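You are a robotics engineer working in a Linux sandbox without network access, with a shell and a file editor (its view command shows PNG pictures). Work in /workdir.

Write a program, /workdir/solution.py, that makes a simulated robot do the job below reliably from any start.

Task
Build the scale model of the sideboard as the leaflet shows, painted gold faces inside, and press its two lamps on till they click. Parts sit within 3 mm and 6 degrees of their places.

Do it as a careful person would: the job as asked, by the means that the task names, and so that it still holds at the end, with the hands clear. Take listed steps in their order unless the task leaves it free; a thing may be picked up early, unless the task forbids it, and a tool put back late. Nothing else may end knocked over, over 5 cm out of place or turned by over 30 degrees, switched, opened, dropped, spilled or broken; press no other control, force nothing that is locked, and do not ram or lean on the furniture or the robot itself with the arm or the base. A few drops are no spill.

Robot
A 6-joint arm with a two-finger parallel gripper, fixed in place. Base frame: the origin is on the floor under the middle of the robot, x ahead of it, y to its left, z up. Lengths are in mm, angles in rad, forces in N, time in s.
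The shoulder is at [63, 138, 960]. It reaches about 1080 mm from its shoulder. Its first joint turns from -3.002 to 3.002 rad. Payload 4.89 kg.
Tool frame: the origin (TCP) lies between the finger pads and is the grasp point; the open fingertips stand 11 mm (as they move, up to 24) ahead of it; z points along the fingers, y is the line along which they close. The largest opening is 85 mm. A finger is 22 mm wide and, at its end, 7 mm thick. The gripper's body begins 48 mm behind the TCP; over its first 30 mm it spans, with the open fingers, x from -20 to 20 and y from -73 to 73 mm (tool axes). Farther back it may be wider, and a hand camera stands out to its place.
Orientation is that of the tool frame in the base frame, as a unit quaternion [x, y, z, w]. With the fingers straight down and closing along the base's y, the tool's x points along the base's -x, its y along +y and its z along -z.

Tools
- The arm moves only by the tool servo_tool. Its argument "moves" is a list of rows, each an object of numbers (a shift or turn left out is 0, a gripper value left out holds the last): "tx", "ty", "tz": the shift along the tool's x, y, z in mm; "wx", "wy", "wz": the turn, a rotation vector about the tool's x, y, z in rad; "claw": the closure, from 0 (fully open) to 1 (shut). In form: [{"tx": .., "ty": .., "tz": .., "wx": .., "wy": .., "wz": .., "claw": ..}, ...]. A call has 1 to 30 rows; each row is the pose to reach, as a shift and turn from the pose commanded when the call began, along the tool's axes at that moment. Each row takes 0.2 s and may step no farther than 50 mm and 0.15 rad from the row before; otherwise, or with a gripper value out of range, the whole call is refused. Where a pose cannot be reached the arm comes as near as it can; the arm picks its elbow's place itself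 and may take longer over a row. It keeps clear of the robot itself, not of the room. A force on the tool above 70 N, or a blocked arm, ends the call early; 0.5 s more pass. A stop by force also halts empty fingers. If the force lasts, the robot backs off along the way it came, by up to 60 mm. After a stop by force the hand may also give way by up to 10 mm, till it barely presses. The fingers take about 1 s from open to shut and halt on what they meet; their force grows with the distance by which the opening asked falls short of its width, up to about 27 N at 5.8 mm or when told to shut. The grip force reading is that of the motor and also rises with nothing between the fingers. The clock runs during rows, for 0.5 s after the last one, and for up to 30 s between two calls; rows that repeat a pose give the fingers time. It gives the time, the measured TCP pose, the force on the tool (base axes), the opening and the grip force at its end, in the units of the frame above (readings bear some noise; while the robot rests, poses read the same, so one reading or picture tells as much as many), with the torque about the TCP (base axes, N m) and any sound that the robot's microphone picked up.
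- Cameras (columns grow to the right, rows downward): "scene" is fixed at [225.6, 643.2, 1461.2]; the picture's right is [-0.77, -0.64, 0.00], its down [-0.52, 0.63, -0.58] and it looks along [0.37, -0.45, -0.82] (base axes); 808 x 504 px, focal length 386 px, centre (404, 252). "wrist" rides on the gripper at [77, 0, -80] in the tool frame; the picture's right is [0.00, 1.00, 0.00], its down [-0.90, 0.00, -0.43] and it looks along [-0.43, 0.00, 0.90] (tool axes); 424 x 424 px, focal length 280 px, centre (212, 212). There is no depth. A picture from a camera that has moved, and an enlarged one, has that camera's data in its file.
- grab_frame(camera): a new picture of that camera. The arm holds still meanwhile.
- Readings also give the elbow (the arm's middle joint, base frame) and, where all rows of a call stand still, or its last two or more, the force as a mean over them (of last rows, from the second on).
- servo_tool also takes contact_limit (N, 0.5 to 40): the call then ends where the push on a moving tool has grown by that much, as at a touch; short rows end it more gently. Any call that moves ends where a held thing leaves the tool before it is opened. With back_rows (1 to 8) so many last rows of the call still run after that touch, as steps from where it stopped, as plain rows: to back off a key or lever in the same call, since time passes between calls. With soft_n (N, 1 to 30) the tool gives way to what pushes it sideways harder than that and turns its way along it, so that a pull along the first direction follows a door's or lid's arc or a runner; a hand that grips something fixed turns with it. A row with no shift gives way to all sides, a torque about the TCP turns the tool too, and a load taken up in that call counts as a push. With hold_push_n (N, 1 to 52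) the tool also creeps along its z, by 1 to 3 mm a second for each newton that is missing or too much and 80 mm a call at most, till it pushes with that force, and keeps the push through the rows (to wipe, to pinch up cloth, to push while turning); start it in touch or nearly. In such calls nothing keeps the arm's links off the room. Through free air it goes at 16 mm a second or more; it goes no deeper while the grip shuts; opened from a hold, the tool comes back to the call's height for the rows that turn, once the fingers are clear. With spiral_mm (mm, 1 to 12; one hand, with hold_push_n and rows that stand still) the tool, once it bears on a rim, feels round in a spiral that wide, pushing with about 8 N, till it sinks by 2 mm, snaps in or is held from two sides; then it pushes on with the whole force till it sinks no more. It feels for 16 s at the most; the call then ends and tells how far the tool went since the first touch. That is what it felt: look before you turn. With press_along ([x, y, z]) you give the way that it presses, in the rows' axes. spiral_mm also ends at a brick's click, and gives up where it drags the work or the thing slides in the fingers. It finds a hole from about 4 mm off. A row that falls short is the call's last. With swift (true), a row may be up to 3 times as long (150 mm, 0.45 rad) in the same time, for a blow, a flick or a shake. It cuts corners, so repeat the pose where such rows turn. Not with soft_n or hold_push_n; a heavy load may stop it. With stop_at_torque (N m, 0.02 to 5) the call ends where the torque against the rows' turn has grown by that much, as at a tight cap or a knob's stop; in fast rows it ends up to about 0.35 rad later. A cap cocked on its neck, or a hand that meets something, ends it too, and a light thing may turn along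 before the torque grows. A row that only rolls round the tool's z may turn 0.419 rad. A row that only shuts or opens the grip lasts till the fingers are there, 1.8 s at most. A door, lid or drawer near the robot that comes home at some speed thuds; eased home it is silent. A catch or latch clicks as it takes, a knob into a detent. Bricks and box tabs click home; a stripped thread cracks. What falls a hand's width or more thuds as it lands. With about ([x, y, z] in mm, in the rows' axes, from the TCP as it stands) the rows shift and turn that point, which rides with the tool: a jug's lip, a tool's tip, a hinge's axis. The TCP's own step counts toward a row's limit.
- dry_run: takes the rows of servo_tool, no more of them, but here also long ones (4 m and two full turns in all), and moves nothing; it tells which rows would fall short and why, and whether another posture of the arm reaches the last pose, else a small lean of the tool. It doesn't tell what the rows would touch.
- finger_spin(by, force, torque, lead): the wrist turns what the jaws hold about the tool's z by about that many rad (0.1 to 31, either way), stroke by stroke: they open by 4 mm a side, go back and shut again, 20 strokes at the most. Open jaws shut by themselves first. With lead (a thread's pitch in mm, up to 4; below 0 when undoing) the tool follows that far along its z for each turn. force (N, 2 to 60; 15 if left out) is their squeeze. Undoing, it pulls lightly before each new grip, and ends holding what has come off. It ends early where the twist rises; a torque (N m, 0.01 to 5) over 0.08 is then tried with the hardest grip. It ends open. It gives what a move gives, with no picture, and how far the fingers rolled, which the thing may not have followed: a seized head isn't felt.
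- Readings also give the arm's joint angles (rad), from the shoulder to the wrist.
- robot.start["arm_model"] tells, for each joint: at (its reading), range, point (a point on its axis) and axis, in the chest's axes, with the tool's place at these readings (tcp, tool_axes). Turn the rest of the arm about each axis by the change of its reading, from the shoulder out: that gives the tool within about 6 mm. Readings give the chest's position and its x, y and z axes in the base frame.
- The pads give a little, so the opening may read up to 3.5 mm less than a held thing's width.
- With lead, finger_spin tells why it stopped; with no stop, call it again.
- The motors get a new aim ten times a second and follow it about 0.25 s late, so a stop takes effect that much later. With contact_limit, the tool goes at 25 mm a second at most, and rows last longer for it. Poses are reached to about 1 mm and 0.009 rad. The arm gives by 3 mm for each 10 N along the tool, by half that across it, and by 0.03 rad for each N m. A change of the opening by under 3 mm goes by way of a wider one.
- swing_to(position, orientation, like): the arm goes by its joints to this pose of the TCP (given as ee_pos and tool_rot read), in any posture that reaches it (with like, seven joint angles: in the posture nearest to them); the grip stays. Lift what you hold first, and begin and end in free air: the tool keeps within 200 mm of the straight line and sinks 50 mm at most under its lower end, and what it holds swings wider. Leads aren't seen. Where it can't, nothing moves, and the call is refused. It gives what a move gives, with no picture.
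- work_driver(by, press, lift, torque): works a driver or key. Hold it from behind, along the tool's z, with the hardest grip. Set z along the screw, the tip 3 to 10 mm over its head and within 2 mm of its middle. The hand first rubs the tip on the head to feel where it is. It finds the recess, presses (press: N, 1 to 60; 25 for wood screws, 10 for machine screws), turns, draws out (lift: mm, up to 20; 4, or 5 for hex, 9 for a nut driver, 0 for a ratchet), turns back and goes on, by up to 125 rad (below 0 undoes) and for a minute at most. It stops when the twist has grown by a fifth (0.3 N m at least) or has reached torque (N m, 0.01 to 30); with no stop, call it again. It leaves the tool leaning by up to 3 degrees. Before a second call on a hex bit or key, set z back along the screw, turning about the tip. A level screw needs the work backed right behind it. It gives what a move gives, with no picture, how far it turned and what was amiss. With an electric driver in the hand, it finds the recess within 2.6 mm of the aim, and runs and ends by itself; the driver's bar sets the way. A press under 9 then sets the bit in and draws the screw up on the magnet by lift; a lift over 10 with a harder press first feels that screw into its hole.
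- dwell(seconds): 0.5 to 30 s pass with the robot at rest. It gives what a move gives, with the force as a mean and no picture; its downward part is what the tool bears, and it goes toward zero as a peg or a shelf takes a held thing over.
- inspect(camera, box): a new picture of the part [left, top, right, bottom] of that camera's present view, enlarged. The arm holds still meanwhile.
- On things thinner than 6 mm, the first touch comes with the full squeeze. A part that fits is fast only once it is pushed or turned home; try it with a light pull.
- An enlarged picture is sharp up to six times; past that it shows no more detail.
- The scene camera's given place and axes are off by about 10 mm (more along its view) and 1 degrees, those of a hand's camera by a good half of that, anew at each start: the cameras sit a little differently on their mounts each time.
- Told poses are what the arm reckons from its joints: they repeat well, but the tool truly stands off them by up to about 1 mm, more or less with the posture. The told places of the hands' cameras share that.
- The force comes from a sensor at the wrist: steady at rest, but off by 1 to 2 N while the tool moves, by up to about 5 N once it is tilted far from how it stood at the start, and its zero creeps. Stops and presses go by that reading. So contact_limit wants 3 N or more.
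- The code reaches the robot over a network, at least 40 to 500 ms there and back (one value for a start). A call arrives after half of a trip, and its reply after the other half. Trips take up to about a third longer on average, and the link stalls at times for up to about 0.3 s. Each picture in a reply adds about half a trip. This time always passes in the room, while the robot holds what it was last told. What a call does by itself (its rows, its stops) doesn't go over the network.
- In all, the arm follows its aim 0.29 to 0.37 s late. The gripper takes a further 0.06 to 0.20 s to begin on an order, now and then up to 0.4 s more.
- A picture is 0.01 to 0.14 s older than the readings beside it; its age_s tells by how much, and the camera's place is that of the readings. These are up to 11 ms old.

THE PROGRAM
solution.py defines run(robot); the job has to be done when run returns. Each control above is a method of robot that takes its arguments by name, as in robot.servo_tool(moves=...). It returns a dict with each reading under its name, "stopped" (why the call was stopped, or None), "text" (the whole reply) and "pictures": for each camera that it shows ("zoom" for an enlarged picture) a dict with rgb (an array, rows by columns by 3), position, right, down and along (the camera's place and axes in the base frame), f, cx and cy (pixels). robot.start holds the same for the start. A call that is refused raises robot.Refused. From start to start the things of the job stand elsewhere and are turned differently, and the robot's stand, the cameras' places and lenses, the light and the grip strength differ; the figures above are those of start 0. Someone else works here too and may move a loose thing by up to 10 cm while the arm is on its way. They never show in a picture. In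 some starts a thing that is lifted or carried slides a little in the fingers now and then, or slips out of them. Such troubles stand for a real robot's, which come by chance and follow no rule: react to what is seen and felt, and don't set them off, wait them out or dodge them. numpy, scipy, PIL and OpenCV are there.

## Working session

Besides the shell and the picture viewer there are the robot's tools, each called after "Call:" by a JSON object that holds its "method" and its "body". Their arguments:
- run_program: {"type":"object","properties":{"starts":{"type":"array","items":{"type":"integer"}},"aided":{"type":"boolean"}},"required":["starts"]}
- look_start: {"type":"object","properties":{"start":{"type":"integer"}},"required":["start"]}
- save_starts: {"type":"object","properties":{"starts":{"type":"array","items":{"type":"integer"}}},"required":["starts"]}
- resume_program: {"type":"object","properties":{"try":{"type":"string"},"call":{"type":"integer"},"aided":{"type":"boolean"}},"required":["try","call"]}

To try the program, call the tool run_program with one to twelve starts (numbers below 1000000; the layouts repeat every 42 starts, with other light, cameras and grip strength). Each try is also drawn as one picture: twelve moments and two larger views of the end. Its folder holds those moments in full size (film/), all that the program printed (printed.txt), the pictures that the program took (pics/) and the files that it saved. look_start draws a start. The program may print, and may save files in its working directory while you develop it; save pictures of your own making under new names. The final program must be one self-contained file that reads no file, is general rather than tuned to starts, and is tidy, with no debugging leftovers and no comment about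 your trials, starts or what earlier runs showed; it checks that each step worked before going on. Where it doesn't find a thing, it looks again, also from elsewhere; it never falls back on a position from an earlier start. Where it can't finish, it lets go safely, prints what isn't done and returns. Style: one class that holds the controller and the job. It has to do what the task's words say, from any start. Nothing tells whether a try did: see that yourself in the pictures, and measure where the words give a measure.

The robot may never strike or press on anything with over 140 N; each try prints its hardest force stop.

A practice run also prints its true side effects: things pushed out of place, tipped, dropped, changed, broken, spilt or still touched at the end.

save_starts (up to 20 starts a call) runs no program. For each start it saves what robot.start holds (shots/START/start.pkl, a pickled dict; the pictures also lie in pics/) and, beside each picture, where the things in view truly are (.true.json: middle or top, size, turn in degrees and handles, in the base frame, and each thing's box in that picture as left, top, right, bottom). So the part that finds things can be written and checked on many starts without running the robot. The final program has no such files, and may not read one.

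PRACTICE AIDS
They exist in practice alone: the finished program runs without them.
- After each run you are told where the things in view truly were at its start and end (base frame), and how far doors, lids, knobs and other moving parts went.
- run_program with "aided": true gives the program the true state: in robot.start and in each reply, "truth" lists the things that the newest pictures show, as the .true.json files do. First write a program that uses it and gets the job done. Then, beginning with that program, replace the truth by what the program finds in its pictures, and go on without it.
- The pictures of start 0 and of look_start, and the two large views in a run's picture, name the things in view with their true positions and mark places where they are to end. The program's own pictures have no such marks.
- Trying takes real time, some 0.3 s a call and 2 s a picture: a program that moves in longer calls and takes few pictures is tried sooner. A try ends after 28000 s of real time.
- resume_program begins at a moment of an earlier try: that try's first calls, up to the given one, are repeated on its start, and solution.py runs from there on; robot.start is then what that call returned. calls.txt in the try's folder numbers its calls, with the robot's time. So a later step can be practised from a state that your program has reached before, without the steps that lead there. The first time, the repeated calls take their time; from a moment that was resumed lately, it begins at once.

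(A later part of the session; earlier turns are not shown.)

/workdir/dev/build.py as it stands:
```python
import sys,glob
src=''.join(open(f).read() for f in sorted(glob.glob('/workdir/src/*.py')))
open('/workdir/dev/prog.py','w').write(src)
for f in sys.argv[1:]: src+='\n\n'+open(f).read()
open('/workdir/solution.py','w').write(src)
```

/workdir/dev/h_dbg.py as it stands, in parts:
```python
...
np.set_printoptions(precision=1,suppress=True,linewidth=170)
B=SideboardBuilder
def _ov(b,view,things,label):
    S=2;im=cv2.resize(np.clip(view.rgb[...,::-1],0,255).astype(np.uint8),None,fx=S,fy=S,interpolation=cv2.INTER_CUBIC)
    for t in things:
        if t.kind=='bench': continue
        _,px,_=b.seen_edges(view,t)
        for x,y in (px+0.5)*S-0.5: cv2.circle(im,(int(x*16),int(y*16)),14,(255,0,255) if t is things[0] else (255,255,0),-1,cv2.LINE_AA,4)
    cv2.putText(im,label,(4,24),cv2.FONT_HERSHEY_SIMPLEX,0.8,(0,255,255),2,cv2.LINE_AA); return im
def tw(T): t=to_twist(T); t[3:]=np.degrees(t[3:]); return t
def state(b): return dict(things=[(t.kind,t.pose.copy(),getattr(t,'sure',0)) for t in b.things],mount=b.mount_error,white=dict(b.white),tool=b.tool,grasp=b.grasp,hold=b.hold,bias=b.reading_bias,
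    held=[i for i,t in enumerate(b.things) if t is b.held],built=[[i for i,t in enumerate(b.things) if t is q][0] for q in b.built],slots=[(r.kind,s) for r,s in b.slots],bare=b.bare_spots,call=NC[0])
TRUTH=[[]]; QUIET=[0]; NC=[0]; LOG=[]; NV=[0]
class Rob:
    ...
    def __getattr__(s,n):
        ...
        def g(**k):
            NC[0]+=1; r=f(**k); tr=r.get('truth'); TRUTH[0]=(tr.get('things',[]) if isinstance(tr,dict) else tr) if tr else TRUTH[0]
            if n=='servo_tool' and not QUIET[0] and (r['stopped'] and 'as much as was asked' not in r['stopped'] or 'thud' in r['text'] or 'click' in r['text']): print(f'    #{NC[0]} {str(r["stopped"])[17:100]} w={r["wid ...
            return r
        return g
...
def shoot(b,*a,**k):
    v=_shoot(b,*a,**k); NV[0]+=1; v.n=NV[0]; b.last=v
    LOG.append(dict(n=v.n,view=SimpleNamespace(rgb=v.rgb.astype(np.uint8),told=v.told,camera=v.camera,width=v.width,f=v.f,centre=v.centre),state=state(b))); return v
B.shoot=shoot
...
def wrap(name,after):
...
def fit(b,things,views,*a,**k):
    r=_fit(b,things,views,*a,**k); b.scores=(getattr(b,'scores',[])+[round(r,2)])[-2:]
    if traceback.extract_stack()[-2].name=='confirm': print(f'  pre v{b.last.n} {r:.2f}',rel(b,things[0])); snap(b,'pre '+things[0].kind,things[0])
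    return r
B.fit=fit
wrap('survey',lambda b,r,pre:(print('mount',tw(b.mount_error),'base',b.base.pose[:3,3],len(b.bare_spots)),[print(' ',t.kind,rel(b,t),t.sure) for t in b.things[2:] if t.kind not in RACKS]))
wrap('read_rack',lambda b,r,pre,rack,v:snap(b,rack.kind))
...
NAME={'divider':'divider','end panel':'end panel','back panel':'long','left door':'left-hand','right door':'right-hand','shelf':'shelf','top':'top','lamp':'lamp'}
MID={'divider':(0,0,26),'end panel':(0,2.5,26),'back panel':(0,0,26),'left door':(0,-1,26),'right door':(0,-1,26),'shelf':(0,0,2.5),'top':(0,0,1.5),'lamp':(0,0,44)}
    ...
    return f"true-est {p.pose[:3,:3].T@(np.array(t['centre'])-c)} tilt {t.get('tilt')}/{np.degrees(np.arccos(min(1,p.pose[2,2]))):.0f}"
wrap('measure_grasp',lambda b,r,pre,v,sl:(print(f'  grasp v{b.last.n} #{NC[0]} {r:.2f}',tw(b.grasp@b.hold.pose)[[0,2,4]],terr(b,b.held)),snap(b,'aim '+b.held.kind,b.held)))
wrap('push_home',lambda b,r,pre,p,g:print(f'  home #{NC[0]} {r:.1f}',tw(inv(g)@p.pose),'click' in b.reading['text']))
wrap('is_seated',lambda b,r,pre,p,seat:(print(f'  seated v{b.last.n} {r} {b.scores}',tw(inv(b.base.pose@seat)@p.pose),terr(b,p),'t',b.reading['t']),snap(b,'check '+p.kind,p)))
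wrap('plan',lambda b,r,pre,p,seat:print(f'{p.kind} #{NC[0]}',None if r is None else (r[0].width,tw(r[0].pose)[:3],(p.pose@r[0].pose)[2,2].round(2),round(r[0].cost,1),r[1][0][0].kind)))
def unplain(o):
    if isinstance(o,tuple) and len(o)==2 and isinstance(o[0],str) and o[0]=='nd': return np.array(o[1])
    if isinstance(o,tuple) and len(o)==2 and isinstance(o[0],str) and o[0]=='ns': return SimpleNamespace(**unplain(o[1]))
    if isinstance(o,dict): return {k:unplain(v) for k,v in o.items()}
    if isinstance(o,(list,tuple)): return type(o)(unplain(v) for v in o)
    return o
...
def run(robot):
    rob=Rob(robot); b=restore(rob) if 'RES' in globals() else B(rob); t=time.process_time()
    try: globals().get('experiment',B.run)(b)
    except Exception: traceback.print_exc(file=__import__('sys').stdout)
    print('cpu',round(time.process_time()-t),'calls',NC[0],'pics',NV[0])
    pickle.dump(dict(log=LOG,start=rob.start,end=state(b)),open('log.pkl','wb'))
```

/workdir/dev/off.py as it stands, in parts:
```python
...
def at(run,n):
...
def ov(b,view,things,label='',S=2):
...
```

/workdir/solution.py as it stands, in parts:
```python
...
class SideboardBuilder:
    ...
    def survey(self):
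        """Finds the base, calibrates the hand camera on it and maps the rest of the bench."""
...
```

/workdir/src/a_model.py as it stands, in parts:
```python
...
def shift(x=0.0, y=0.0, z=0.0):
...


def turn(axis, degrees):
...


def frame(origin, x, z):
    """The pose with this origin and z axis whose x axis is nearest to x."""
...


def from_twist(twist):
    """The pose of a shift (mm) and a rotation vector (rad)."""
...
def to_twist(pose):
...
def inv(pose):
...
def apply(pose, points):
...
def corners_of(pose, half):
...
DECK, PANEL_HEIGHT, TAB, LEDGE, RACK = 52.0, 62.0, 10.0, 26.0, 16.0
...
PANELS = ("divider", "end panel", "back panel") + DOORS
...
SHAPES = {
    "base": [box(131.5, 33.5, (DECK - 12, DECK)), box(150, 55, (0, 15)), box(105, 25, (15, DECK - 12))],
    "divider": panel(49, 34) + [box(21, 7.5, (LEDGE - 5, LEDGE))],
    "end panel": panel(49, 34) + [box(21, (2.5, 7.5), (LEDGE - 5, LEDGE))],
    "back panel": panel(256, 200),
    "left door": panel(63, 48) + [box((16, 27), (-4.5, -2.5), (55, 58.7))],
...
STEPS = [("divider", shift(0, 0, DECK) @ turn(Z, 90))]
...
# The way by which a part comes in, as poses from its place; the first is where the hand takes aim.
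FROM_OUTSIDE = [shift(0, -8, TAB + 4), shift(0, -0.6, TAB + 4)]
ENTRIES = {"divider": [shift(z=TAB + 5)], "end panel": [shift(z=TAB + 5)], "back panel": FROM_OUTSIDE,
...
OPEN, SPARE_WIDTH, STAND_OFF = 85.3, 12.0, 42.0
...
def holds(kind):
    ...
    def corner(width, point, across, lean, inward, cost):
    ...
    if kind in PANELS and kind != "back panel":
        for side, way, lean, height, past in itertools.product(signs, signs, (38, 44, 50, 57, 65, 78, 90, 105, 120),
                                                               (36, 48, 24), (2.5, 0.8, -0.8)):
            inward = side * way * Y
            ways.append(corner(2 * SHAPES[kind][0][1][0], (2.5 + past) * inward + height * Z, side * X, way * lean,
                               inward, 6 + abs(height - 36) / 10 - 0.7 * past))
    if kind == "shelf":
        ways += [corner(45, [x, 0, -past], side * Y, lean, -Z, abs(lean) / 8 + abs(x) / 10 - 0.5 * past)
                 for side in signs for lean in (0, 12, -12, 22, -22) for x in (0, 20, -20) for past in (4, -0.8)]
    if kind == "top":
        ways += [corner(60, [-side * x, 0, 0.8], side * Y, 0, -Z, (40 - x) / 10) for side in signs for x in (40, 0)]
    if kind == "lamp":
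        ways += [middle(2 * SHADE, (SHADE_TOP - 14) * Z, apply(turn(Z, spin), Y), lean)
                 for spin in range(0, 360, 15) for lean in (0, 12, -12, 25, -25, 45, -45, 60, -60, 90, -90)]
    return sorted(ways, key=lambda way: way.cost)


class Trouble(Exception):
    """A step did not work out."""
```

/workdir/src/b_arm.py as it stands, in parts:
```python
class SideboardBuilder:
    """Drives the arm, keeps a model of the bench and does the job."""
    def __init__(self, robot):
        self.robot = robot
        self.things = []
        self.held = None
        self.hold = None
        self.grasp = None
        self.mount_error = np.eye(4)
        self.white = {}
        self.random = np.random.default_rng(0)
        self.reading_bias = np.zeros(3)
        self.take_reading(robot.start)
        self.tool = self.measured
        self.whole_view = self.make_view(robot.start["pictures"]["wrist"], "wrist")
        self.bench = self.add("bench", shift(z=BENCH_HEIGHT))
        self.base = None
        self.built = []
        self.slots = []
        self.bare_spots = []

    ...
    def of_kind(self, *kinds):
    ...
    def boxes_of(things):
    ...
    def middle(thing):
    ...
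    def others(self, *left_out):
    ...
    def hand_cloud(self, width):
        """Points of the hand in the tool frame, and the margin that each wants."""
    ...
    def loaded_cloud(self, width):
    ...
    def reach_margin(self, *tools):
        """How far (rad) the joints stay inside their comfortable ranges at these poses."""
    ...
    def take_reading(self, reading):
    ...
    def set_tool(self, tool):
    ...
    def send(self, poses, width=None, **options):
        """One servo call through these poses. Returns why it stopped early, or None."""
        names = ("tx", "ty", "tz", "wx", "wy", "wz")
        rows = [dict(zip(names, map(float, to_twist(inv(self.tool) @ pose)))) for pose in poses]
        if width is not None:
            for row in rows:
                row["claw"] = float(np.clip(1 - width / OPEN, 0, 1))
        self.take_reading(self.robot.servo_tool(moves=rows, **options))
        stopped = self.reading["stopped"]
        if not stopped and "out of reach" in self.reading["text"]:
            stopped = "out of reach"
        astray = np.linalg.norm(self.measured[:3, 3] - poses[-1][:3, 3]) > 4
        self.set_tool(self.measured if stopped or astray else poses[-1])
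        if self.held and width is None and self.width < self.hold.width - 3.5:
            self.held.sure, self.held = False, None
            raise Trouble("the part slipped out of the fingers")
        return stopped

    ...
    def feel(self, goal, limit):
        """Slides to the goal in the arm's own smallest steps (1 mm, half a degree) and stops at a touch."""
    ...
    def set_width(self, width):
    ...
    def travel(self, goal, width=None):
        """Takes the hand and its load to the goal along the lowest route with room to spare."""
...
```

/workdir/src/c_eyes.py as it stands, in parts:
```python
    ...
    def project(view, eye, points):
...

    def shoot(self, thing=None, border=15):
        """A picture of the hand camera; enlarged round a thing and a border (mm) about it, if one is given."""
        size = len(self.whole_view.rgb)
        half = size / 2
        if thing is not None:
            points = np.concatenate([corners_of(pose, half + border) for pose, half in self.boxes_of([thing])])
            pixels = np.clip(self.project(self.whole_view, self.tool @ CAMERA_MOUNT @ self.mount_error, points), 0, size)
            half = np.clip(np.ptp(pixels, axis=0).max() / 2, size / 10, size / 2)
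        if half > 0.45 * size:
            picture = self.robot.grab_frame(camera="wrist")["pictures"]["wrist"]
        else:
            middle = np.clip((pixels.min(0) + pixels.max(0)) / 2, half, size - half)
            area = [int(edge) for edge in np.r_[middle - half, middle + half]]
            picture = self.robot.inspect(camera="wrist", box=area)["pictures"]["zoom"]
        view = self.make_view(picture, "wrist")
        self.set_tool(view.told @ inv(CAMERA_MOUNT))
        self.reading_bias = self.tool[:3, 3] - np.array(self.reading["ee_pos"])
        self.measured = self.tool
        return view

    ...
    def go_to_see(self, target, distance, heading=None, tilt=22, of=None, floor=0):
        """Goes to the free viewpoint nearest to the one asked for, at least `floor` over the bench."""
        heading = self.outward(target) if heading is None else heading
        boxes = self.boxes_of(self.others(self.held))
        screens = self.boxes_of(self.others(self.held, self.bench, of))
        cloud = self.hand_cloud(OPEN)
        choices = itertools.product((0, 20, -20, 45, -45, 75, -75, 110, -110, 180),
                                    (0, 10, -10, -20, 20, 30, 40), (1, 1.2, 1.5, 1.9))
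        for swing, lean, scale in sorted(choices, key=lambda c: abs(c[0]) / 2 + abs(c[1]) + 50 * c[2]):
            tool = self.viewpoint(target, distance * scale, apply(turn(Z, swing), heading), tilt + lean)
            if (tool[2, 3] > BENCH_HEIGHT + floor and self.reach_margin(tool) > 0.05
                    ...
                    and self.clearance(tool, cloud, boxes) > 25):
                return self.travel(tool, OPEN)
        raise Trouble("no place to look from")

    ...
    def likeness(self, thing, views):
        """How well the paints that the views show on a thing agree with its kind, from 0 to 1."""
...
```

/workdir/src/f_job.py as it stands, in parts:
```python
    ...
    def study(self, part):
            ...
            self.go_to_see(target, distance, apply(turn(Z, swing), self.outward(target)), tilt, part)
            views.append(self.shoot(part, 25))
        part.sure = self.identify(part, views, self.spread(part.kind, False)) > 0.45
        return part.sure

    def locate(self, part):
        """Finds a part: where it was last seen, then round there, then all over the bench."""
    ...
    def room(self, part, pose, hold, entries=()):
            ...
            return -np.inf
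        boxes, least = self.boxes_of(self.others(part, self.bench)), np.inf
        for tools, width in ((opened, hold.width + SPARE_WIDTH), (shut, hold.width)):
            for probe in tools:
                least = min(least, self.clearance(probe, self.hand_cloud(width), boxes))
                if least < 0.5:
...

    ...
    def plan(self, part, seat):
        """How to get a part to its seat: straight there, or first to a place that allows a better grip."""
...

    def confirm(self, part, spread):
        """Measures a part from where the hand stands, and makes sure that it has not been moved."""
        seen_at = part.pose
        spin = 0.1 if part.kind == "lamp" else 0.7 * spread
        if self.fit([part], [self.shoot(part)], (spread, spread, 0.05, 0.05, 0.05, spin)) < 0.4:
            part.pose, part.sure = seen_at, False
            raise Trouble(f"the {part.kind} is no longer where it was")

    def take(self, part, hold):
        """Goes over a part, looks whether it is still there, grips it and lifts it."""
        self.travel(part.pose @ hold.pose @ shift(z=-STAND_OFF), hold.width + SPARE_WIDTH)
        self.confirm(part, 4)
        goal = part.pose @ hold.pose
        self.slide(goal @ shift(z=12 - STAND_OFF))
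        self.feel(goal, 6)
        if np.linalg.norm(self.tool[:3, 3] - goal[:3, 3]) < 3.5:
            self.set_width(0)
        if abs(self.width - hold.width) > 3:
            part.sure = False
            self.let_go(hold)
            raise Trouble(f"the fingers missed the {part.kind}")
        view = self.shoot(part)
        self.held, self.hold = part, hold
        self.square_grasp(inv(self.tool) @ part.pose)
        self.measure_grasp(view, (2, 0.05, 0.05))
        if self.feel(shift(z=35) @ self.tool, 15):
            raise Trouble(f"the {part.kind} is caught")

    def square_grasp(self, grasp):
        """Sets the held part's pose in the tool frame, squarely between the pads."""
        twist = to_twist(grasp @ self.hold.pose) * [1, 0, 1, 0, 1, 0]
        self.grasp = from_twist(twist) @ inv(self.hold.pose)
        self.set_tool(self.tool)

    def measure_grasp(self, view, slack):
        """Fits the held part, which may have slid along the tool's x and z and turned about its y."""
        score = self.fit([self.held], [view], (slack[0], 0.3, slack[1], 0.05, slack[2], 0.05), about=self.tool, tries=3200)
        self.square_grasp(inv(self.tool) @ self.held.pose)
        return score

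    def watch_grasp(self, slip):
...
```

```bash
cd /workdir && python3 - <<'E'
s=open('src/a_model.py').read()
s=s.replace('''for lean in (0, 12, -12, 22, -22) for x in (0, 20, -20) for past in (4, -0.8)]''','''for lean in (0, 12, -12, 22, -22) for x in (0, 20, -20) for past in (6, -0.8)]''')
s=s.replace('''        ways += [corner(60, [-side * x, 0, 0.8], side * Y, 0, -Z, (40 - x) / 10) for side in signs for x in (40, 0)]''',
'''        ways += [corner(60, [-side * x, 0, -past], side * Y, 0, -Z, abs(x - 32) / 16 - past)
                 for side in signs for x in (32, 0, 60) for past in (5, -0.8)]''')
s=s.replace('FROM_OUTSIDE = [shift(0, -8, TAB + 4), shift(0, -0.6, TAB + 4)]','FROM_OUTSIDE = [shift(0, -8, TAB + 6), shift(0, -0.4, TAB + 6)]')
open('src/a_model.py','w').write(s)

s=open('src/c_eyes.py').read()
a=s.index('    def shoot('); c=s.index('            pixels = np.clip(self.project(self.whole_view')
s=s[:a]+'''    def around(self, thing, border):
        """The corners of a thing's boxes, grown by a border."""
        return np.concatenate([corners_of(pose, half + border) for pose, half in self.boxes_of([thing])])

    def shoot(self, points=None):
        """A picture of the hand camera; enlarged round these points, if any are given."""
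        size = len(self.whole_view.rgb)
        half = size / 2
        if points is not None:
'''+s[c:]
s=s.replace('''        cloud = self.hand_cloud(OPEN)
''','''        cloud = self.loaded_cloud(self.width if self.held else OPEN)
''').replace('return self.travel(tool, OPEN)','return self.travel(tool, None if self.held else OPEN)')
open('src/c_eyes.py','w').write(s)

s=open('src/b_arm.py').read()
s=s.replace('''        self.take_reading(self.robot.servo_tool(moves=rows, **options))
''','''        try:
            self.take_reading(self.robot.servo_tool(moves=rows, **options))
        except self.robot.Refused as refusal:
            raise Trouble(f"a move was refused: {refusal}") from refusal
        self.snapped |= any(sound in str(self.reading.get("heard")) for sound in ("snap", "click"))
''').replace('''        self.white = {}
''','''        self.white = {}
        self.snapped = False
''')
open('src/b_arm.py','w').write(s)

s=open('src/f_job.py').read()
s=s.replace('self.shoot(part, 25)','self.shoot(self.around(part, 25))')
old=s[s.index('    def confirm(self'):]
new='''    def confirm(self, part, spread):
        """Measures a part from where the hand stands, and makes sure that it has not been moved."""
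        seen_at, view = part.pose, self.shoot(self.around(part, 15))
        spin = 0.1 if part.kind == "lamp" else 0.7 * spread
        if self.fit([part], [view], (spread, spread, 0.05, 0.05, 0.05, spin)) * self.likeness(part, [view]) ** 0.3 < 0.35:
            part.pose, part.sure = seen_at, False
            raise Trouble(f"the {part.kind} is no longer where it was")

    def take(self, part, hold):
        """Goes over a part, looks whether it is still there, grips it and lifts it."""
        width, near = hold.width + SPARE_WIDTH, shift(z=-STAND_OFF)
        over = next(pose for pose in (shift(z=z) @ part.pose @ hold.pose @ near for z in (70, 45, 20, 0))
                    if self.reach_margin(pose) >= 0)
        self.travel(over, width)
        self.confirm(part, 6)
        if self.feel(part.pose @ hold.pose @ near, 5):
            part.sure = False
            raise Trouble(f"something is in the way to the {part.kind}")
        self.confirm(part, 2)
        goal = part.pose @ hold.pose
        self.feel(goal, 5)
        if np.linalg.norm(self.tool[:3, 3] - goal[:3, 3]) < 3.5:
            self.set_width(0)
        if abs(self.width - hold.width) > 3:
            part.sure = False
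            self.let_go(hold)
            raise Trouble(f"the fingers missed the {part.kind}")
        view = self.shoot(self.around(part, 15))
        self.held, self.hold = part, hold
        self.square_grasp(inv(self.tool) @ part.pose)
        self.measure_grasp(view, (2, 0.05, 0.05))
        if self.feel(shift(z=35) @ self.tool, 15):
            raise Trouble(f"the {part.kind} is caught")

    def square_grasp(self, grasp):
        """Sets the held part's pose in the tool frame, squarely between the pads."""
        twist = to_twist(grasp @ self.hold.pose) * [1, 0, 1, 0, 1, 0]
        self.grasp = from_twist(twist) @ inv(self.hold.pose)
        self.set_tool(self.tool)

    def measure_grasp(self, view, slack):
        """Fits the held part, which may have slid across and along the upright and turned between the pads."""
        about = frame(self.tool[:3, 3], np.cross(self.tool[:3, 1], Z), Z)
        score = self.fit([self.held], [view], (slack[0], 0.3, slack[1], 0.05, slack[2], 0.05), about, 3200)
        self.square_grasp(inv(self.tool) @ self.held.pose)
        return score

    def watch_grasp(self, slip):
        """Looks how the held part sits now. A panel seen edge on shows little but how far it slid down."""
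        part = self.held
        edge_on = part.kind in PANELS and self.hold.width < 10
        window = self.around(part, 15)
        if part.kind == "back panel" and edge_on:
            window = apply(self.tool, [(45, 0, -10), (95, 0, -10)])
        self.measure_grasp(self.shoot(window), (0.05, slip, 0.05) if edge_on else (slip, slip, 1.5 * slip))

    def aim(self, pose):
        """Brings the held part to a pose as exactly as the arm can; tells whether the way was free."""
        for _ in range(3):
            if self.feel(pose @ inv(self.grasp), 5):
                return False
            self.watch_grasp(5)
            if (np.abs((inv(pose) @ self.held.pose)[:3, 3]) < [0.6, 0.6, 2]).all():
                break
        return True

    def let_go(self, hold):
        self.held = None
        self.set_width(hold.width + SPARE_WIDTH)
        self.feel(self.tool @ shift(z=-STAND_OFF), 12)

    def push_down(self, force, **options):
        self.send([self.tool] * 6, hold_push_n=force, press_along=list(map(float, -self.tool[2, :3])), **options)

    def push_home(self, part, goal, hole):
        """Lowers the held part till it bears; on the rim of a hole it feels round. Tells whether it is in."""
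        def height():
            return part.pose[2, 3] - goal[2, 3]

        self.snapped = False
        self.feel(shift(z=-height() - 5) @ self.tool, 6)
        if part.kind == "lamp":
            for force, options in ((12, {"spiral_mm": 3.5} if height() > 4 else {}), (22, {})):
                if not self.snapped:
                    self.push_down(force, **options)
            return self.snapped
        if hole and height() > (7 if part.kind == "top" else 2.5):
            self.push_down(10, spiral_mm=3.5)
        return height() < 7

    def put(self, part, target):
        """Carries the held part to a target, feels it in and lets go."""
        things, place, entries = target
        self.travel(shift(z=30) @ things[0].pose @ place @ entries[0] @ inv(self.grasp))
        self.watch_grasp(14)
        if things is self.built:
            self.follow_base(self.shoot())
        for aside in ((0, 0), (1, 0), (-1, 0), (0, -1)):
            goal = things[0].pose @ place @ shift(*aside)
            if not self.aim(goal @ entries[0]):
                raise Trouble(f"something is in the way of the {part.kind}")
            path = [self.tool]
            for entry in entries[1:]:
                path.append(goal @ entry @ inv(self.grasp))
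                if not self.aim(goal @ entry) if entry is entries[-1] else self.feel(path[-1], 6):
                    break
            else:
                if self.push_home(part, goal, part.kind != "shelf" and things[0] is not self.bench):
                    return self.let_go(self.hold)
            for pose in reversed(path):
                self.feel(pose, 15)
        raise Trouble(f"the {part.kind} does not go in")

    def follow_base(self, view):
        """Lets each good sight of the base draw the model's pose towards it."""
        before = self.base.pose
        score = self.fit([self.base], [view], (4, 4, 0.05, 0.01, 0.01, 1))
        move = to_twist(inv(before) @ self.base.pose)
        self.base.pose, after = before, before @ from_twist(0.4 * move * (score > 0.58))
        for thing in self.built:
            thing.pose = after @ inv(before) @ thing.pose

    def is_seated(self, part, seat):
        """Looks at a part on the model; tells whether it sits in its place."""
        heading = apply(turn(Z, 55 * (part.kind in ("divider", "end panel"))), self.base.pose[:3, 1])
        self.go_to_see(self.middle(part), 170 + SHAPES[part.kind][0][1][0], heading, 42, part)
        view = self.shoot(self.around(part, 25))
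        self.follow_base(view)
        goal = part.pose = self.base.pose @ seat
        part.sure = self.fit([part], [view], (1.5, 1.5, 8, 3, 3, 0.1 if part.kind == "lamp" else 2), tries=3200) > 0.4
        error = to_twist(inv(goal) @ part.pose)
        near = np.linalg.norm(error[:3]) < 2.4 and np.degrees(np.linalg.norm(error[3:])) < 4
        return part.sure and (near or part.kind == "lamp")

    # ------------------------------------------------------------------ the job

    def mount(self, kind, seat):
        """One step of the leaflet."""
        loose = [part for part in self.of_kind(kind) if all(part is not done for done in self.built)]
        part = min(loose, key=lambda part: np.linalg.norm(part.pose[:3, 3] - apply(self.base.pose, seat[:3, 3])))
        for _ in range(5):
            try:
                if not self.held and not part.sure:
                    self.locate(part)
                move = self.plan(part, seat)
                if move is None:
                    part.sure = False
                    raise Trouble(f"no way to grip the {kind}")
                hold, target = move
                if not self.held:
                    self.take(part, hold)
                self.put(part, target)
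                if target[0] is not self.built:
                    part.sure = False
                elif self.is_seated(part, target[1]):
                    self.built.append(part)
                    return
            except Trouble as trouble:
                print(f"{trouble}; trying again")
                self.feel(shift(z=30) @ self.tool, 15)
        raise Trouble(f"the {kind} could not be put in its place")

    def run(self):
        try:
            self.survey()
            for kind, seat in STEPS:
                self.mount(kind, seat)
            print("The sideboard is built.")
        except Trouble as trouble:
            print(f"Stopped: {trouble}. Not done:", ", ".join(kind for kind, _ in STEPS[max(len(self.built) - 1, 0):]))


def run(robot):
    SideboardBuilder(robot).run()
'''
s=s.replace(old,new)
s=s.replace('''        boxes, least = self.boxes_of(self.others(part, self.bench)), np.inf
        for tools''','''        boxes, least = self.boxes_of(self.others(part, self.bench)), np.inf
        if part.kind == "top" and entries:
            shut = shut[1:]
        for tools''')
open('src/f_job.py','w').write(s)

s=open('dev/h_dbg.py').read()
s=s.replace("NC=[0];","NC=[0];",1)
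s=s.replace("B=SideboardBuilder\n","""B=SideboardBuilder
import builtins,re
DET=open('detail.txt','w')
def det(*a):
    t=re.sub(r' +',' ',' '.join(map(str,a)).replace('np.float64','').replace('array','').replace('[ ','[').replace(' ]',']')); DET.write(t+'\\n'); DET.flush(); return t
def print(*a,**k): builtins.print(det(*a)[:170] if not QUIET[0] else det(*a))
""")
s=s.replace("state=state(b)))","state=state(b),truth=TRUTH[0]))")
for k in ["print(f'  pre v","print('mount'","[print(' ',t.kind","print(f'  grasp v","print(f'  home #","print(f'  seated v","print(f'{p.kind} #","print(f'    #{NC"]:
    assert k in s,k
    s=s.replace(k,k.replace('print(','det('))
s=s.replace("lambda b,r,pre,p,g:det(f'  home #{NC[0]} {r:.1f}',tw(inv(g)@p.pose),'click' in b.reading['text']))","lambda b,r,pre,p,g,h:(det if r else print)(f'  home {p.kind} #{NC[0]} {r}',tw(inv(g)@p.pose)))")
s=s.replace("(det(f'  seated v{b.last.n} {r}","((det if r else print)(f'  seated {p.kind} v{b.last.n} {r}")
s=s.replace("'thud' in r['text'] or 'click' in r['text']","r.get('heard')").replace("[l for l in r['text'].split('\\n') if 'thud' in l or 'click' in l]","r.get('heard','')")
s=s.replace("def unplain","""wrap('follow_base',lambda b,r,pre,v:det(f'  base v{b.last.n} {b.scores[-1]}',tw(inv(pre)@b.base.pose)[[0,1,5]]/0.4))
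def judge(b):
    r=b.robot.grab_frame(camera='scene')
    if not TRUTH[0] or not b.base: return
    base=[t for t in TRUTH[0] if 'base' in t['name']]
    if not base: return print('JUDGE no base')
    T=shift(*base[0]['centre'][:2],740)@turn(Z,base[0]['yaw']); out=[]
    for k,seat in STEPS:
        c=apply(T@seat,MID[k]); ts=[t for t in TRUTH[0] if NAME[k] in t['name']]
        t=min(ts,key=lambda t:np.linalg.norm(np.array(t['centre'])-c)) if ts else None
        out.append('%.1f'%np.linalg.norm(np.array(t['centre'])-c) if t else '?')
    print('JUDGE',*out)
def unplain""")
s=s.replace("    print('cpu'","    judge(b); print('t',b.reading['t'],'cpu'").replace("traceback.print_exc(file=__import__('sys').stdout)","builtins.print(traceback.format_exc()[-700:])")
open('dev/h_dbg.py','w').write(s)
E
python3 dev/build.py dev/h_dbg.py && python3 -c "import ast;ast.parse(open('solution.py').read())"
```

```text
(no output)
```

Call:
{"method": "run_program", "body": {"starts": [0,1,2,6], "aided": true}}

```text
start 0: the program ran to its end; ended at 669 s after 301 calls; force stops 0; side effects: none; picture: runs/019_start0/film.png
truly, at the start (base frame, mm): model end panel middle [861.0, 313.0, 782.0], turned 45.0 degrees; model end panel middle [949.0, 224.0, 782.0], turned -135.0 degrees; model divider middle [813.0, 355.0, 747.0], turned -136.0 degrees; model shelf middle [786.0, 212.0, 757.0], turned 41.0 degrees; model shelf middle [849.0, 148.0, 757.0], turned 45.0 degrees; long model panel middle [732.0, 506.0, 782.0], turned -45.0 degrees; left-hand model door middle [470.0, 625.0, 782.0], turned -45.0 degrees; left-hand model door middle [480.0, 728.0, 782.0], turned -45.0 degrees; right-hand model door middle [399.0, 696.0, 782.0], turned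 -45.0 degrees; right-hand model door middle [547.0, 660.0, 782.0], turned -45.0 degrees; model top middle [586.0, 254.0, 751.0], turned -45.0 degrees; model lamp middle [390.0, 470.0, 784.0], turned 8.0 degrees; model lamp middle [455.0, 518.0, 784.0], turned 138.0 degrees; model base middle [640.0, 414.0, 766.0], turned -45.0 degrees
truly, at the end (base frame, mm): model end panel middle [553.0, 500.0, 818.0], turned -135.0 degrees; model end panel middle [730.0, 323.0, 818.0], turned -134.0 degrees; model divider middle [640.0, 414.0, 818.0], turned -134.0 degrees; model shelf middle [596.0, 458.0, 820.0], turned 137.0 degrees; model shelf middle [699.0, 386.0, 808.0], turned 137.0 degrees; long model panel middle [732.0, 506.0, 782.0], turned -45.0 degrees; left-hand model door middle [470.0, 625.0, 782.0], turned -45.0 degrees; left-hand model door middle [480.0, 728.0, 782.0], turned -45.0 degrees; right-hand model door middle [399.0, 696.0, 782.0], turned -45.0 degrees; right-hand model door middle [547.0, 660.0, 782.0], turned -45.0 degrees; model top middle [586.0, 254.0, 751.0], turned -45.0 degrees; model lamp middle [390.0, 470.0, 784.0], turned 8.0 degrees; model lamp middle [455.0, 518.0, 784.0], turned 138.0 degrees; model base middle [640.0, 414.0, 766.0], turned -45.0 degrees; leaflet middle [804.0, 630.0, 873.0], turned -42.0 degrees
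 study v17 divider True [0.72, 0.53] [190.1 80.4 11.5 -90.8 98.5]
 study v24 divider True [0.74, 0.55] [-308.6 -118.9 11.4 -90.6 98.3]
the end panel is no longer where it was; trying again
 study v34 end panel True [0.75, 0.66] [230.3 84.6 15.8 90.2 0.5]
 seated shelf v67 False [0.71, 0.38] [-0.2 -0.1 -0.8 1.1 -0.3 -0.1] true-est [-1.9 0. -11.5] tilt 13/1 t 449.5
 study v69 shelf True [0.38, 0.67] [59.9 -0.2 67.5 -1.5 7.]
 seated shelf v77 False [0.74, 0.39] [0. 0. -1. 2.3 -0.5 -0.5] true-est [-2.7 0.5 -11.3] tilt 13/2 t 509.7
 study v79 shelf True [0.39, 0.65] [60.3 -0.6 69.3 -2. 5.5]
 seated shelf v89 False [0.73, 0.39] [-0.2 -0.5 -0.2 1.3 -0.2 -0.1] true-est [-2.3 1.2 -12.1] tilt 13/1 t 571.5
 study v91 shelf True [0.39, 0.63] [58.8 -2.5 70.4 0.3 7.2]
 seated shelf v100 False [0.74, 0.4] [1.4 0.4 -0.7 0.8 -0.2 -0.] true-est [-2. 1. -11.6] tilt 13/1 t 631.8
 study v102 shelf True [0.4, 0.62] [62.7 -2.9 76.8 0.4 7.5]
the fingers missed the shelf; trying again
Stopped: the shelf could not be put in its place. Not done: shelf, back panel, left door, left door, right door, right door, top, lamp, lamp
JUDGE 0.0 0.9 5.1 0.7 25.3 108.8 185.9 309.0 251.1 364.5 198.6 325.4 172.7
t 668.4 cpu 49 calls 301 pics 104

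start 1: the program ran to its end; ended at 286 s after 132 calls; force stops 0; side effects: none; picture: runs/019_start1/film.png
truly, at the start (base frame, mm): model end panel middle [861.0, 242.0, 782.0], turned 45.0 degrees; model end panel middle [949.0, 154.0, 782.0], turned -135.0 degrees; model divider middle [678.0, 70.0, 747.0], turned 27.0 degrees; model shelf middle [789.0, 138.0, 757.0], turned 45.0 degrees; model shelf middle [858.0, 79.0, 757.0], turned 45.0 degrees; long model panel middle [732.0, 435.0, 782.0], turned -45.0 degrees; left-hand model door middle [470.0, 554.0, 782.0], turned -45.0 degrees; left-hand model door middle [480.0, 657.0, 782.0], turned -45.0 degrees; right-hand model door middle [399.0, 625.0, 782.0], turned -45.0 degrees; right-hand model door middle [547.0, 590.0, 782.0], turned -45.0 degrees; model top middle [548.0, 218.0, 751.0], turned -39.0 degrees; model lamp middle [544.0, 659.0, 784.0], turned -84.0 degrees; model lamp middle [342.0, 587.0, 784.0], turned -67.0 degrees
truly, at the end (base frame, mm): model end panel middle [553.0, 430.0, 818.0], turned -135.0 degrees; model end panel middle [949.0, 154.0, 782.0], turned -135.0 degrees; model divider middle [640.0, 343.0, 818.0], turned -135.0 degrees; model shelf middle [789.0, 138.0, 757.0], turned 45.0 degrees; model shelf middle [858.0, 79.0, 757.0], turned 45.0 degrees; long model panel middle [732.0, 435.0, 782.0], turned -45.0 degrees; left-hand model door middle [470.0, 554.0, 782.0], turned -45.0 degrees; left-hand model door middle [480.0, 657.0, 782.0], turned -45.0 degrees; right-hand model door middle [399.0, 625.0, 782.0], turned -45.0 degrees; right-hand model door middle [547.0, 590.0, 782.0], turned -45.0 degrees; model top middle [548.0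, 218.0, 751.0], turned -39.0 degrees; model lamp middle [544.0, 659.0, 784.0], turned -84.0 degrees; model lamp middle [342.0, 587.0, 784.0], turned -67.0 degrees; model base middle [640.0, 343.0, 766.0], turned -45.0 degrees; leaflet middle [889.0, 554.0, 873.0], turned -38.0 degrees
 study v17 divider True [0.72, 0.53] [194.6 -159.1 11.5 72.4 98.2]
the end panel is no longer where it was; trying again
 study v34 end panel True [0.82, 0.66] [350.3 84.2 16. -89.9 0.3]
the end panel is no longer where it was; trying again
 study v37 end panel True [0.75, 0.62] [350.1 83.9 16.8 -89.8 0.4]
the end panel is no longer where it was; trying again
 study v40 end panel True [0.76, 0.62] [350.1 83.8 16.7 -89.9 0.4]
the end panel is no longer where it was; trying again
 study v43 end panel True [0.76, 0.62] [350. 84. 16.5 -89.8 0.4]
the end panel is no longer where it was; trying again
Stopped: the end panel could not be put in its place. Not done: end panel, shelf, shelf, back panel, left door, left door, right door, right door, top, lamp, lamp
JUDGE 0.0 0.1 245.9 321.8 202.0 108.8 185.9 309.0 252.1 365.4 187.1 431.4 278.7
t 285.8 cpu 32 calls 132 pics 44

start 2: the program ran to its end; ended at 255 s after 121 calls; force stops 0; side effects: none; picture: runs/019_start2/film.png
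truly, at the start (base frame, mm): model end panel middle [755.0, 278.0, 782.0], turned 45.0 degrees; model end panel middle [843.0, 189.0, 782.0], turned -135.0 degrees; model divider middle [707.0, 301.0, 758.0], turned 36.0 degrees; model shelf middle [680.0, 181.0, 757.0], turned 45.0 degrees; model shelf middle [743.0, 112.0, 757.0], turned 48.0 degrees; long model panel middle [626.0, 470.0, 782.0], turned -45.0 degrees; left-hand model door middle [363.0, 590.0, 782.0], turned -45.0 degrees; left-hand model door middle [374.0, 692.0, 782.0], turned -45.0 degrees; right-hand model door middle [293.0, 660.0, 782.0], turned -45.0 degrees; right-hand model door middle [441.0, 625.0, 782.0], turned -45.0 degrees; model top middle [400.0, 296.0, 751.0], turned -47.0 degrees; model lamp middle [349.0, 526.0, 784.0], turned 90.0 degrees; model lamp middle [543.0, 625.0, 784.0], turned -67.0 degrees
truly, at the end (base frame, mm): model end panel middle [447.0, 465.0, 818.0], turned -135.0 degrees; model end panel middle [843.0, 189.0, 782.0], turned -135.0 degrees; model divider middle [534.0, 379.0, 818.0], turned -135.0 degrees; model shelf middle [680.0, 181.0, 757.0], turned 45.0 degrees; model shelf middle [743.0, 112.0, 757.0], turned 48.0 degrees; long model panel middle [626.0, 470.0, 782.0], turned -45.0 degrees; left-hand model door middle [363.0, 590.0, 782.0], turned -45.0 degrees; left-hand model door middle [374.0, 692.0, 782.0], turned -45.0 degrees; right-hand model door middle [293.0, 660.0, 782.0], turned -45.0 degrees; right-hand model door middle [441.0, 625.0, 782.0], turned -45.0 degrees; model top middle [400.0, 296.0, 751.0], turned -47.0 degrees; model lamp middle [349.0, 526.0, 784.0], turned 90.0 degrees; model lamp middle [543.0, 625.0,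 784.0], turned -67.0 degrees; leaflet middle [824.0, 560.0, 873.0], turned -45.0 degrees; model base middle [534.0, 378.0, 766.0], turned -45.0 degrees
 study v17 divider True [0.71, 0.52] [150.6 72.7 18.9 81.5 90.4]
the part slipped out of the fingers; trying again
 study v36 end panel False [0.33, 0.29] [343.5 87.1 43.1 -89.9 1.3]
no place to look from; trying again
 study v38 end panel False [0.36, 0.34] [344.9 83.5 36. -89.1 5.5]
no place to look from; trying again
 study v40 end panel False [0.39, 0.35] [343.1 82.5 33.9 -89.7 2.6]
no place to look from; trying again
 study v42 end panel False [0.38, 0.34] [342.9 82.5 34.4 -89.6 2.7]
no place to look from; trying again
Stopped: the end panel could not be put in its place. Not done: end panel, shelf, shelf, back panel, left door, left door, right door, right door, top, lamp, lamp
JUDGE 1.0 0.1 245.9 313.9 194.1 108.8 187.2 310.4 252.1 365.4 188.7 339.4 187.5
t 254.2 cpu 31 calls 121 pics 42

start 6: the program ran to its end; ended at 198 s after 102 calls; force stops 0; side effects: none; picture: runs/019_start6/film.png
truly, at the start (base frame, mm): model end panel middle [861.0, 384.0, 782.0], turned 45.0 degrees; model end panel middle [949.0, 295.0, 782.0], turned -135.0 degrees; model divider middle [654.0, 268.0, 747.0], turned 126.0 degrees; model shelf middle [781.0, 288.0, 757.0], turned 44.0 degrees; model shelf middle [849.0, 219.0, 757.0], turned 45.0 degrees; long model panel middle [732.0, 576.0, 782.0], turned -45.0 degrees; left-hand model door middle [470.0, 696.0, 782.0], turned -45.0 degrees; left-hand model door middle [480.0, 798.0, 782.0], turned -45.0 degrees; right-hand model door middle [399.0, 767.0, 782.0], turned -45.0 degrees; right-hand model door middle [547.0, 731.0, 782.0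], turned -45.0 degrees; model top middle [529.0, 422.0, 751.0], turned -37.0 degrees; model lamp middle [347.0, 610.0, 784.0], turned 49.0 degrees; model lamp middle [573.0, 783.0, 784.0], turned 102.0 degrees; model base middle [640.0, 484.0, 766.0], turned -45.0 degrees
truly, at the end (base frame, mm): model end panel middle [861.0, 384.0, 782.0], turned 46.0 degrees; model end panel middle [949.0, 295.0, 782.0], turned -135.0 degrees; model divider middle [640.0, 485.0, 818.0], turned -135.0 degrees; model shelf middle [781.0, 288.0, 757.0], turned 44.0 degrees; model shelf middle [849.0, 219.0, 757.0], turned 45.0 degrees; long model panel middle [732.0, 576.0, 782.0], turned -45.0 degrees; left-hand model door middle [470.0, 696.0, 782.0], turned -45.0 degrees; left-hand model door middle [480.0, 798.0, 782.0], turned -45.0 degrees; right-hand model door middle [399.0, 767.0, 782.0], turned -45.0 degrees; right-hand model door middle [547.0, 731.0, 782.0], turned -45.0 degrees; model top middle [529.0, 422.0, 751.0], turned -37.0 degrees; model lamp middle [347.0, 610.0, 784.0], turned 49.0 degrees; model lamp middle [573.0, 783.0, 784.0], turned 102.0 degrees; model base middle [640.0, 484.0, 766.0], turned -45.0 degrees; leaflet middle [815.0, 752.0, 873.0], turned -45.0 degrees
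 study v17 divider True [0.71, 0.51] [159.5 -168.6 10.7 170.8 98.]
the part slipped out of the fingers; trying again
 study v31 end panel False [0.34, 0.37] [231.6 75.4 41.1 -89.6 4.1]
no place to look from; trying again
 study v33 end panel False [0.37, 0.38] [231.7 74.4 35.7 -89.3 3.2]
no place to look from; trying again
 study v35 end panel False [0.4, 0.43] [232.5 74.4 34.7 -89.4 2.1]
no place to look from; trying again
 study v37 end panel False [0.39, 0.36] [232.5 74.3 33.6 -89.4 2.2]
no place to look from; trying again
Stopped: the end panel could not be put in its place. Not done: end panel, end panel, shelf, shelf, back panel, left door, left door, right door, right door, top, lamp, l
JUDGE 1.0 362.0 139.5 310.1 190.7 108.8 186.8 309.8 252.1 365.4 164.6 406.0 261.8
t 197.6 cpu 28 calls 102 pics 37
```

```bash
cd /workdir && grep -n -B9 -A2 "slipped" runs/019_start6/detail.txt | cut -c1-170; grep -n -B7 -A1 "slipped" runs/019_start2/detail.txt | cut -c1-170; echo; sed -n '16,85p' runs/019_start0/detail.txt | cut -c1-150
```

```text
26- #58 it sank and bears again, or is held from two sides; the commanded pose is now the w=48.7 
27- home divider #58 True [0.2 -4.2 0.3 -1.9 -0.4 -0.3]
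28- base v26 0.9 [0.1 -0. 0.]
29- seated divider v26 True [0.9, 0.73] [0.3 0.6 -0.6 1.4 -0.6 0.5] true-est [-0.1 0.1 0.1] tilt 0/2 t 122.0
30-end panel #62 (5, ([0. , 0. , 64.4]), (-1.0), 0.0, 'base')
31- pre v27 0.81 [229.8 84.8 15.7 89.8 0.]
32- pre v28 0.76 [229.7 84.2 15.7 90. 0.]
33- grasp v29 #71 0.63 [-0.4 -0.2 -0.] true-est [0. -0.9 -0.3] tilt 0/0
34- #72 the held thing left the tool; the commanded pose is now the measured one w=0.0 
35:the part slipped out of the fingers; trying again
36- study v31 end panel False [0.34, 0.37] [231.6 75.4 41.1 -89.6 4.1]
37-no place to look from; trying again
35- home end panel #77 True [-0.4 -0.5 -0.7 -0.1 0.4 0.2]
36- base v31 0.85 [-0.1 -0.4 -0.]
37- seated end panel v31 True [0.85, 0.73] [0.4 -0.5 -0.7 0.5 -0.5 0.3] true-est [0.2 1. 1.5] tilt 0/1 t 177.7
38-end panel #81 (5, ([0. , 0. , 64.4]), (-1.0), 0.0, 'base')
39- pre v32 0.72 [349.9 86.2 15.9 -90. 0.]
40- pre v33 0.70 [350. 85.7 15.9 -89.9 0.]
41- grasp v34 #90 0.63 [-0. -1.1 -0.] true-est [-1.3 -0.2 0.9] tilt 0/0
42:the part slipped out of the fingers; trying again
43- #92 the held thing left the tool; the commanded pose is now the measured one w=0.0 

 study v17 divider True [0.72, 0.53] [190.1 80.4 11.5 -90.8 98.5]
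divider #38 ((49.0), ([0. , 16.3, 24.]), (-0.99), 5.5, 'bench')
 pre v18 0.68 [189.9 80.6 11.5 -90.7 98.5]
 pre v19 0.70 [189.6 80.5 11.5 -90.8 98.5]
 grasp v20 #45 0.54 [-0.1 0.2 -0.] true-est [-1.1 -0.5 0.] tilt 98/98
 grasp v21 #48 0.56 [-0.3 0.4 -0.4] true-est [-0.3 0.6 0.2] tilt 97/98
 grasp v22 #50 0.60 [-0.2 0.5 -0.7] true-est [-0.8 0.4 0.3] tilt 98/98
 home divider #51 True [0.7 -1.2 0.5 -0.5 0.2 -0.1]
 study v24 divider True [0.74, 0.55] [-308.6 -118.9 11.4 -90.6 98.3]
divider #59 ((49.0), ([0. , 18.9, 38.4]), (-0.75), 4.2, 'base')
 pre v25 0.73 [-308.8 -119. 11.3 -90.7 98.3]
 pre v26 0.70 [-308.6 -118.9 11.4 -90.6 98.3]
 grasp v27 #67 0.63 [-0.7 0. -0.] true-est [-0. -0.3 1.1] tilt 98/98
 grasp v28 #71 0.63 [-0.7 -0.1 0.4] true-est [-0.8 -0.2 1.7] tilt 0/0
 base v29 0.83 [0.6 -0.2 0.]
 grasp v30 #74 0.64 [-0.6 -0.2 0.4] true-est [-0.1 -0.4 1.5] tilt 0/0
 home divider #75 True [0.2 -0.5 -1.1 -0.4 -0.2 0.]
 base v31 0.88 [-0.1 -0.3 0.]
 seated divider v31 True [0.88, 0.73] [-0.1 -0.4 -0.6 0.4 -0.1 -0.2] true-est [-0.9 -0.4 0.8] tilt 0/0 t 198.0
end panel #80 (5, ([0. , 0. , 64.4]), (-1.0), 0.0, 'base')
 pre v32 0.73 [229.9 84.7 16.2 89.7 0.1]
the end panel is no longer where it was; trying again
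 study v34 end panel True [0.75, 0.66] [230.3 84.6 15.8 90.2 0.5]
end panel #91 (5, ([0. , 0. , 64.4]), (-1.0), 0.0, 'base')
 pre v35 0.67 [230.4 84.5 15.8 89.8 0.5]
 pre v36 0.75 [229.8 84.6 15.8 89.7 0.4]
 grasp v37 #100 0.50 [0.3 -0.1 -0.2] true-est [1.2 0.4 0.4] tilt 0/0
 grasp v38 #105 0.69 [0.3 0.1 -0.2] true-est [0.2 -0.7 0.3] tilt 0/0
 base v39 0.87 [-0.4 0.9 -0.1]
 grasp v40 #108 0.72 [0.3 0.1 -0.2] true-est [0. -0.1 0.3] tilt 0/0
 home end panel #109 True [-0.4 -0.6 0. 0.1 0.1 0.2]
 base v41 0.84 [-0.1 0.1 0.]
 seated end panel v41 True [0.84, 0.74] [-0.1 -0.6 -1. 0.6 -0.3 0.5] true-est [-0. 0.6 1.1] tilt 0/1 t 276.1
end panel #113 (5, ([-2.1, 0. , 64.2]), (-0.99), 1.1, 'base')
 pre v42 0.73 [349.6 84.2 16.2 89.7 0.]
 pre v43 0.52 [349.7 83.9 16.2 89.6 0.]
 grasp v44 #120 0.51 [-0.4 0.4 -0.2] true-est [-0.2 -4.7 -0.] tilt 0/0
 grasp v45 #123 0.55 [-0.3 0.8 -0.2] true-est [0.3 -4.4 -0.1] tilt 0/0
 base v46 0.83 [-0.2 -0.4 0.1]
 grasp v47 #126 0.60 [-0.3 0.9 -0.2] true-est [-0.2 -4.8 0.3] tilt 0/0
 grasp v48 #128 0.58 [-0.3 0.9 -0.2] true-est [0.3 -5. 0.3] tilt 0/0
 home end panel #130 True [-0.2 0.2 -2.3 -0.3 -0.4 0.5]
 base v49 0.88 [0.3 -0.6 0.1]
 seated end panel v49 True [0.88, 0.81] [-0.2 0.1 -1.2 -0.6 0.4 0.7] true-est [-0. -4.6 1.3] tilt 0/1 t 333.2
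shelf #134 (45, ([0., 0., 16.]), (-1.0), -3.0, 'base')
 pre v50 0.62 [244.8 -39.6 14.4 -93.7 0.3]
 pre v51 0.66 [244.5 -40. 14.4 -93.7 0.3]
 grasp v52 #143 0.71 [0.1 -0.3 -0.1] true-est [-1.5 -0.3 1.3] tilt 1/0
 grasp v53 #147 0.85 [0. -0.5 0.2] true-est [-0.8 0.5 0.7] tilt 19/18
 base v54 0.71 [0.8 0.4 -0.1]
 grasp v55 #150 0.86 [-0. -0.5 0.1] true-est [-1.1 -0. 1.] tilt 18/18
 grasp v56 #155 0.82 [-0.1 -0.8 0.3] true-est [-1.6 0.4 0.6] tilt 1/0
 grasp v57 #157 0.82 [1. -1.5 0.3] true-est [0.1 0.1 -0.2] tilt 1/0
 grasp v58 #159 0.78 [1.7 -1.8 0.3] true-est [1.3 0.3 -0.6] tilt 1/0
 home shelf #160 True [-0.4 -0.7 1.1 0.2 0.1 -0.1]
 base v59 0.73 [-0.6 0.2 0.]
 seated shelf v59 True [0.73, 0.89] [0.2 0.6 -1.5 0.2 -0.2 -0.1] true-est [-0. -0.3 1.2] tilt 0/0 t 394.5
shelf #165 (45, ([0. , 0. , 22.8]), (-1.0), 0.4, 'base')
 pre v60 0.66 [334.3 -41.2 13.9 -90. 0.2]
 pre v61 0.72 [334.2 -41.5 13.9 -90. 0.2]
 grasp v62 #174 0.74 [-1. -0.6 0.1] true-est [-1.6 0.4 1.8] tilt 0/0
 grasp v63 #177 0.84 [-0.8 -0.9 0.2] true-est [-0.9 0.3 0.9] tilt 19/18
 base v64 0.86 [-0. -0.1 -0.1]
 grasp v65 #180 0.87 [-0.8 -0.9 0.2] true-est [-1.6 0.4 1.2] tilt 19/18
 grasp v66 #185 0.79 [-1. -1.3 0.6] true-est [-0.5 0. 0.1] tilt 1/0
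 home shelf #186 True [-0.3 0.1 -5.5 0.2 0.4 -0.1]
 base v67 0.71 [-0.3 -0.1 0.]
 seated shelf v67 False [0.71, 0.38] [-0.2 -0.1 -0.8 1.1 -0.3 -0.1] true-est [-1.9 0. -11.5] tilt 13/1 t 449.5
 study v69 shelf True [0.38, 0.67] [59.9 -0.2 67.5 -1.5 7.]
shelf #196 (45, ([0., 0., 16.]), (-0.99), -3.0, 'base')
```

```bash
cd /workdir
cat > /tmp/t.py <<'E'
import sys; sys.path.insert(0,'/workdir/dev')
from off import *
ims=[]
for n in (14,34,49,41):
    b,v=at('019_start0',n); ims.append(cv2.resize(v.rgb[...,::-1].astype(np.uint8),(440,440)))
cv2.imwrite('/tmp/m.png',np.hstack(ims))
E
python3 /tmp/t.py
```

```text
(no output)
```

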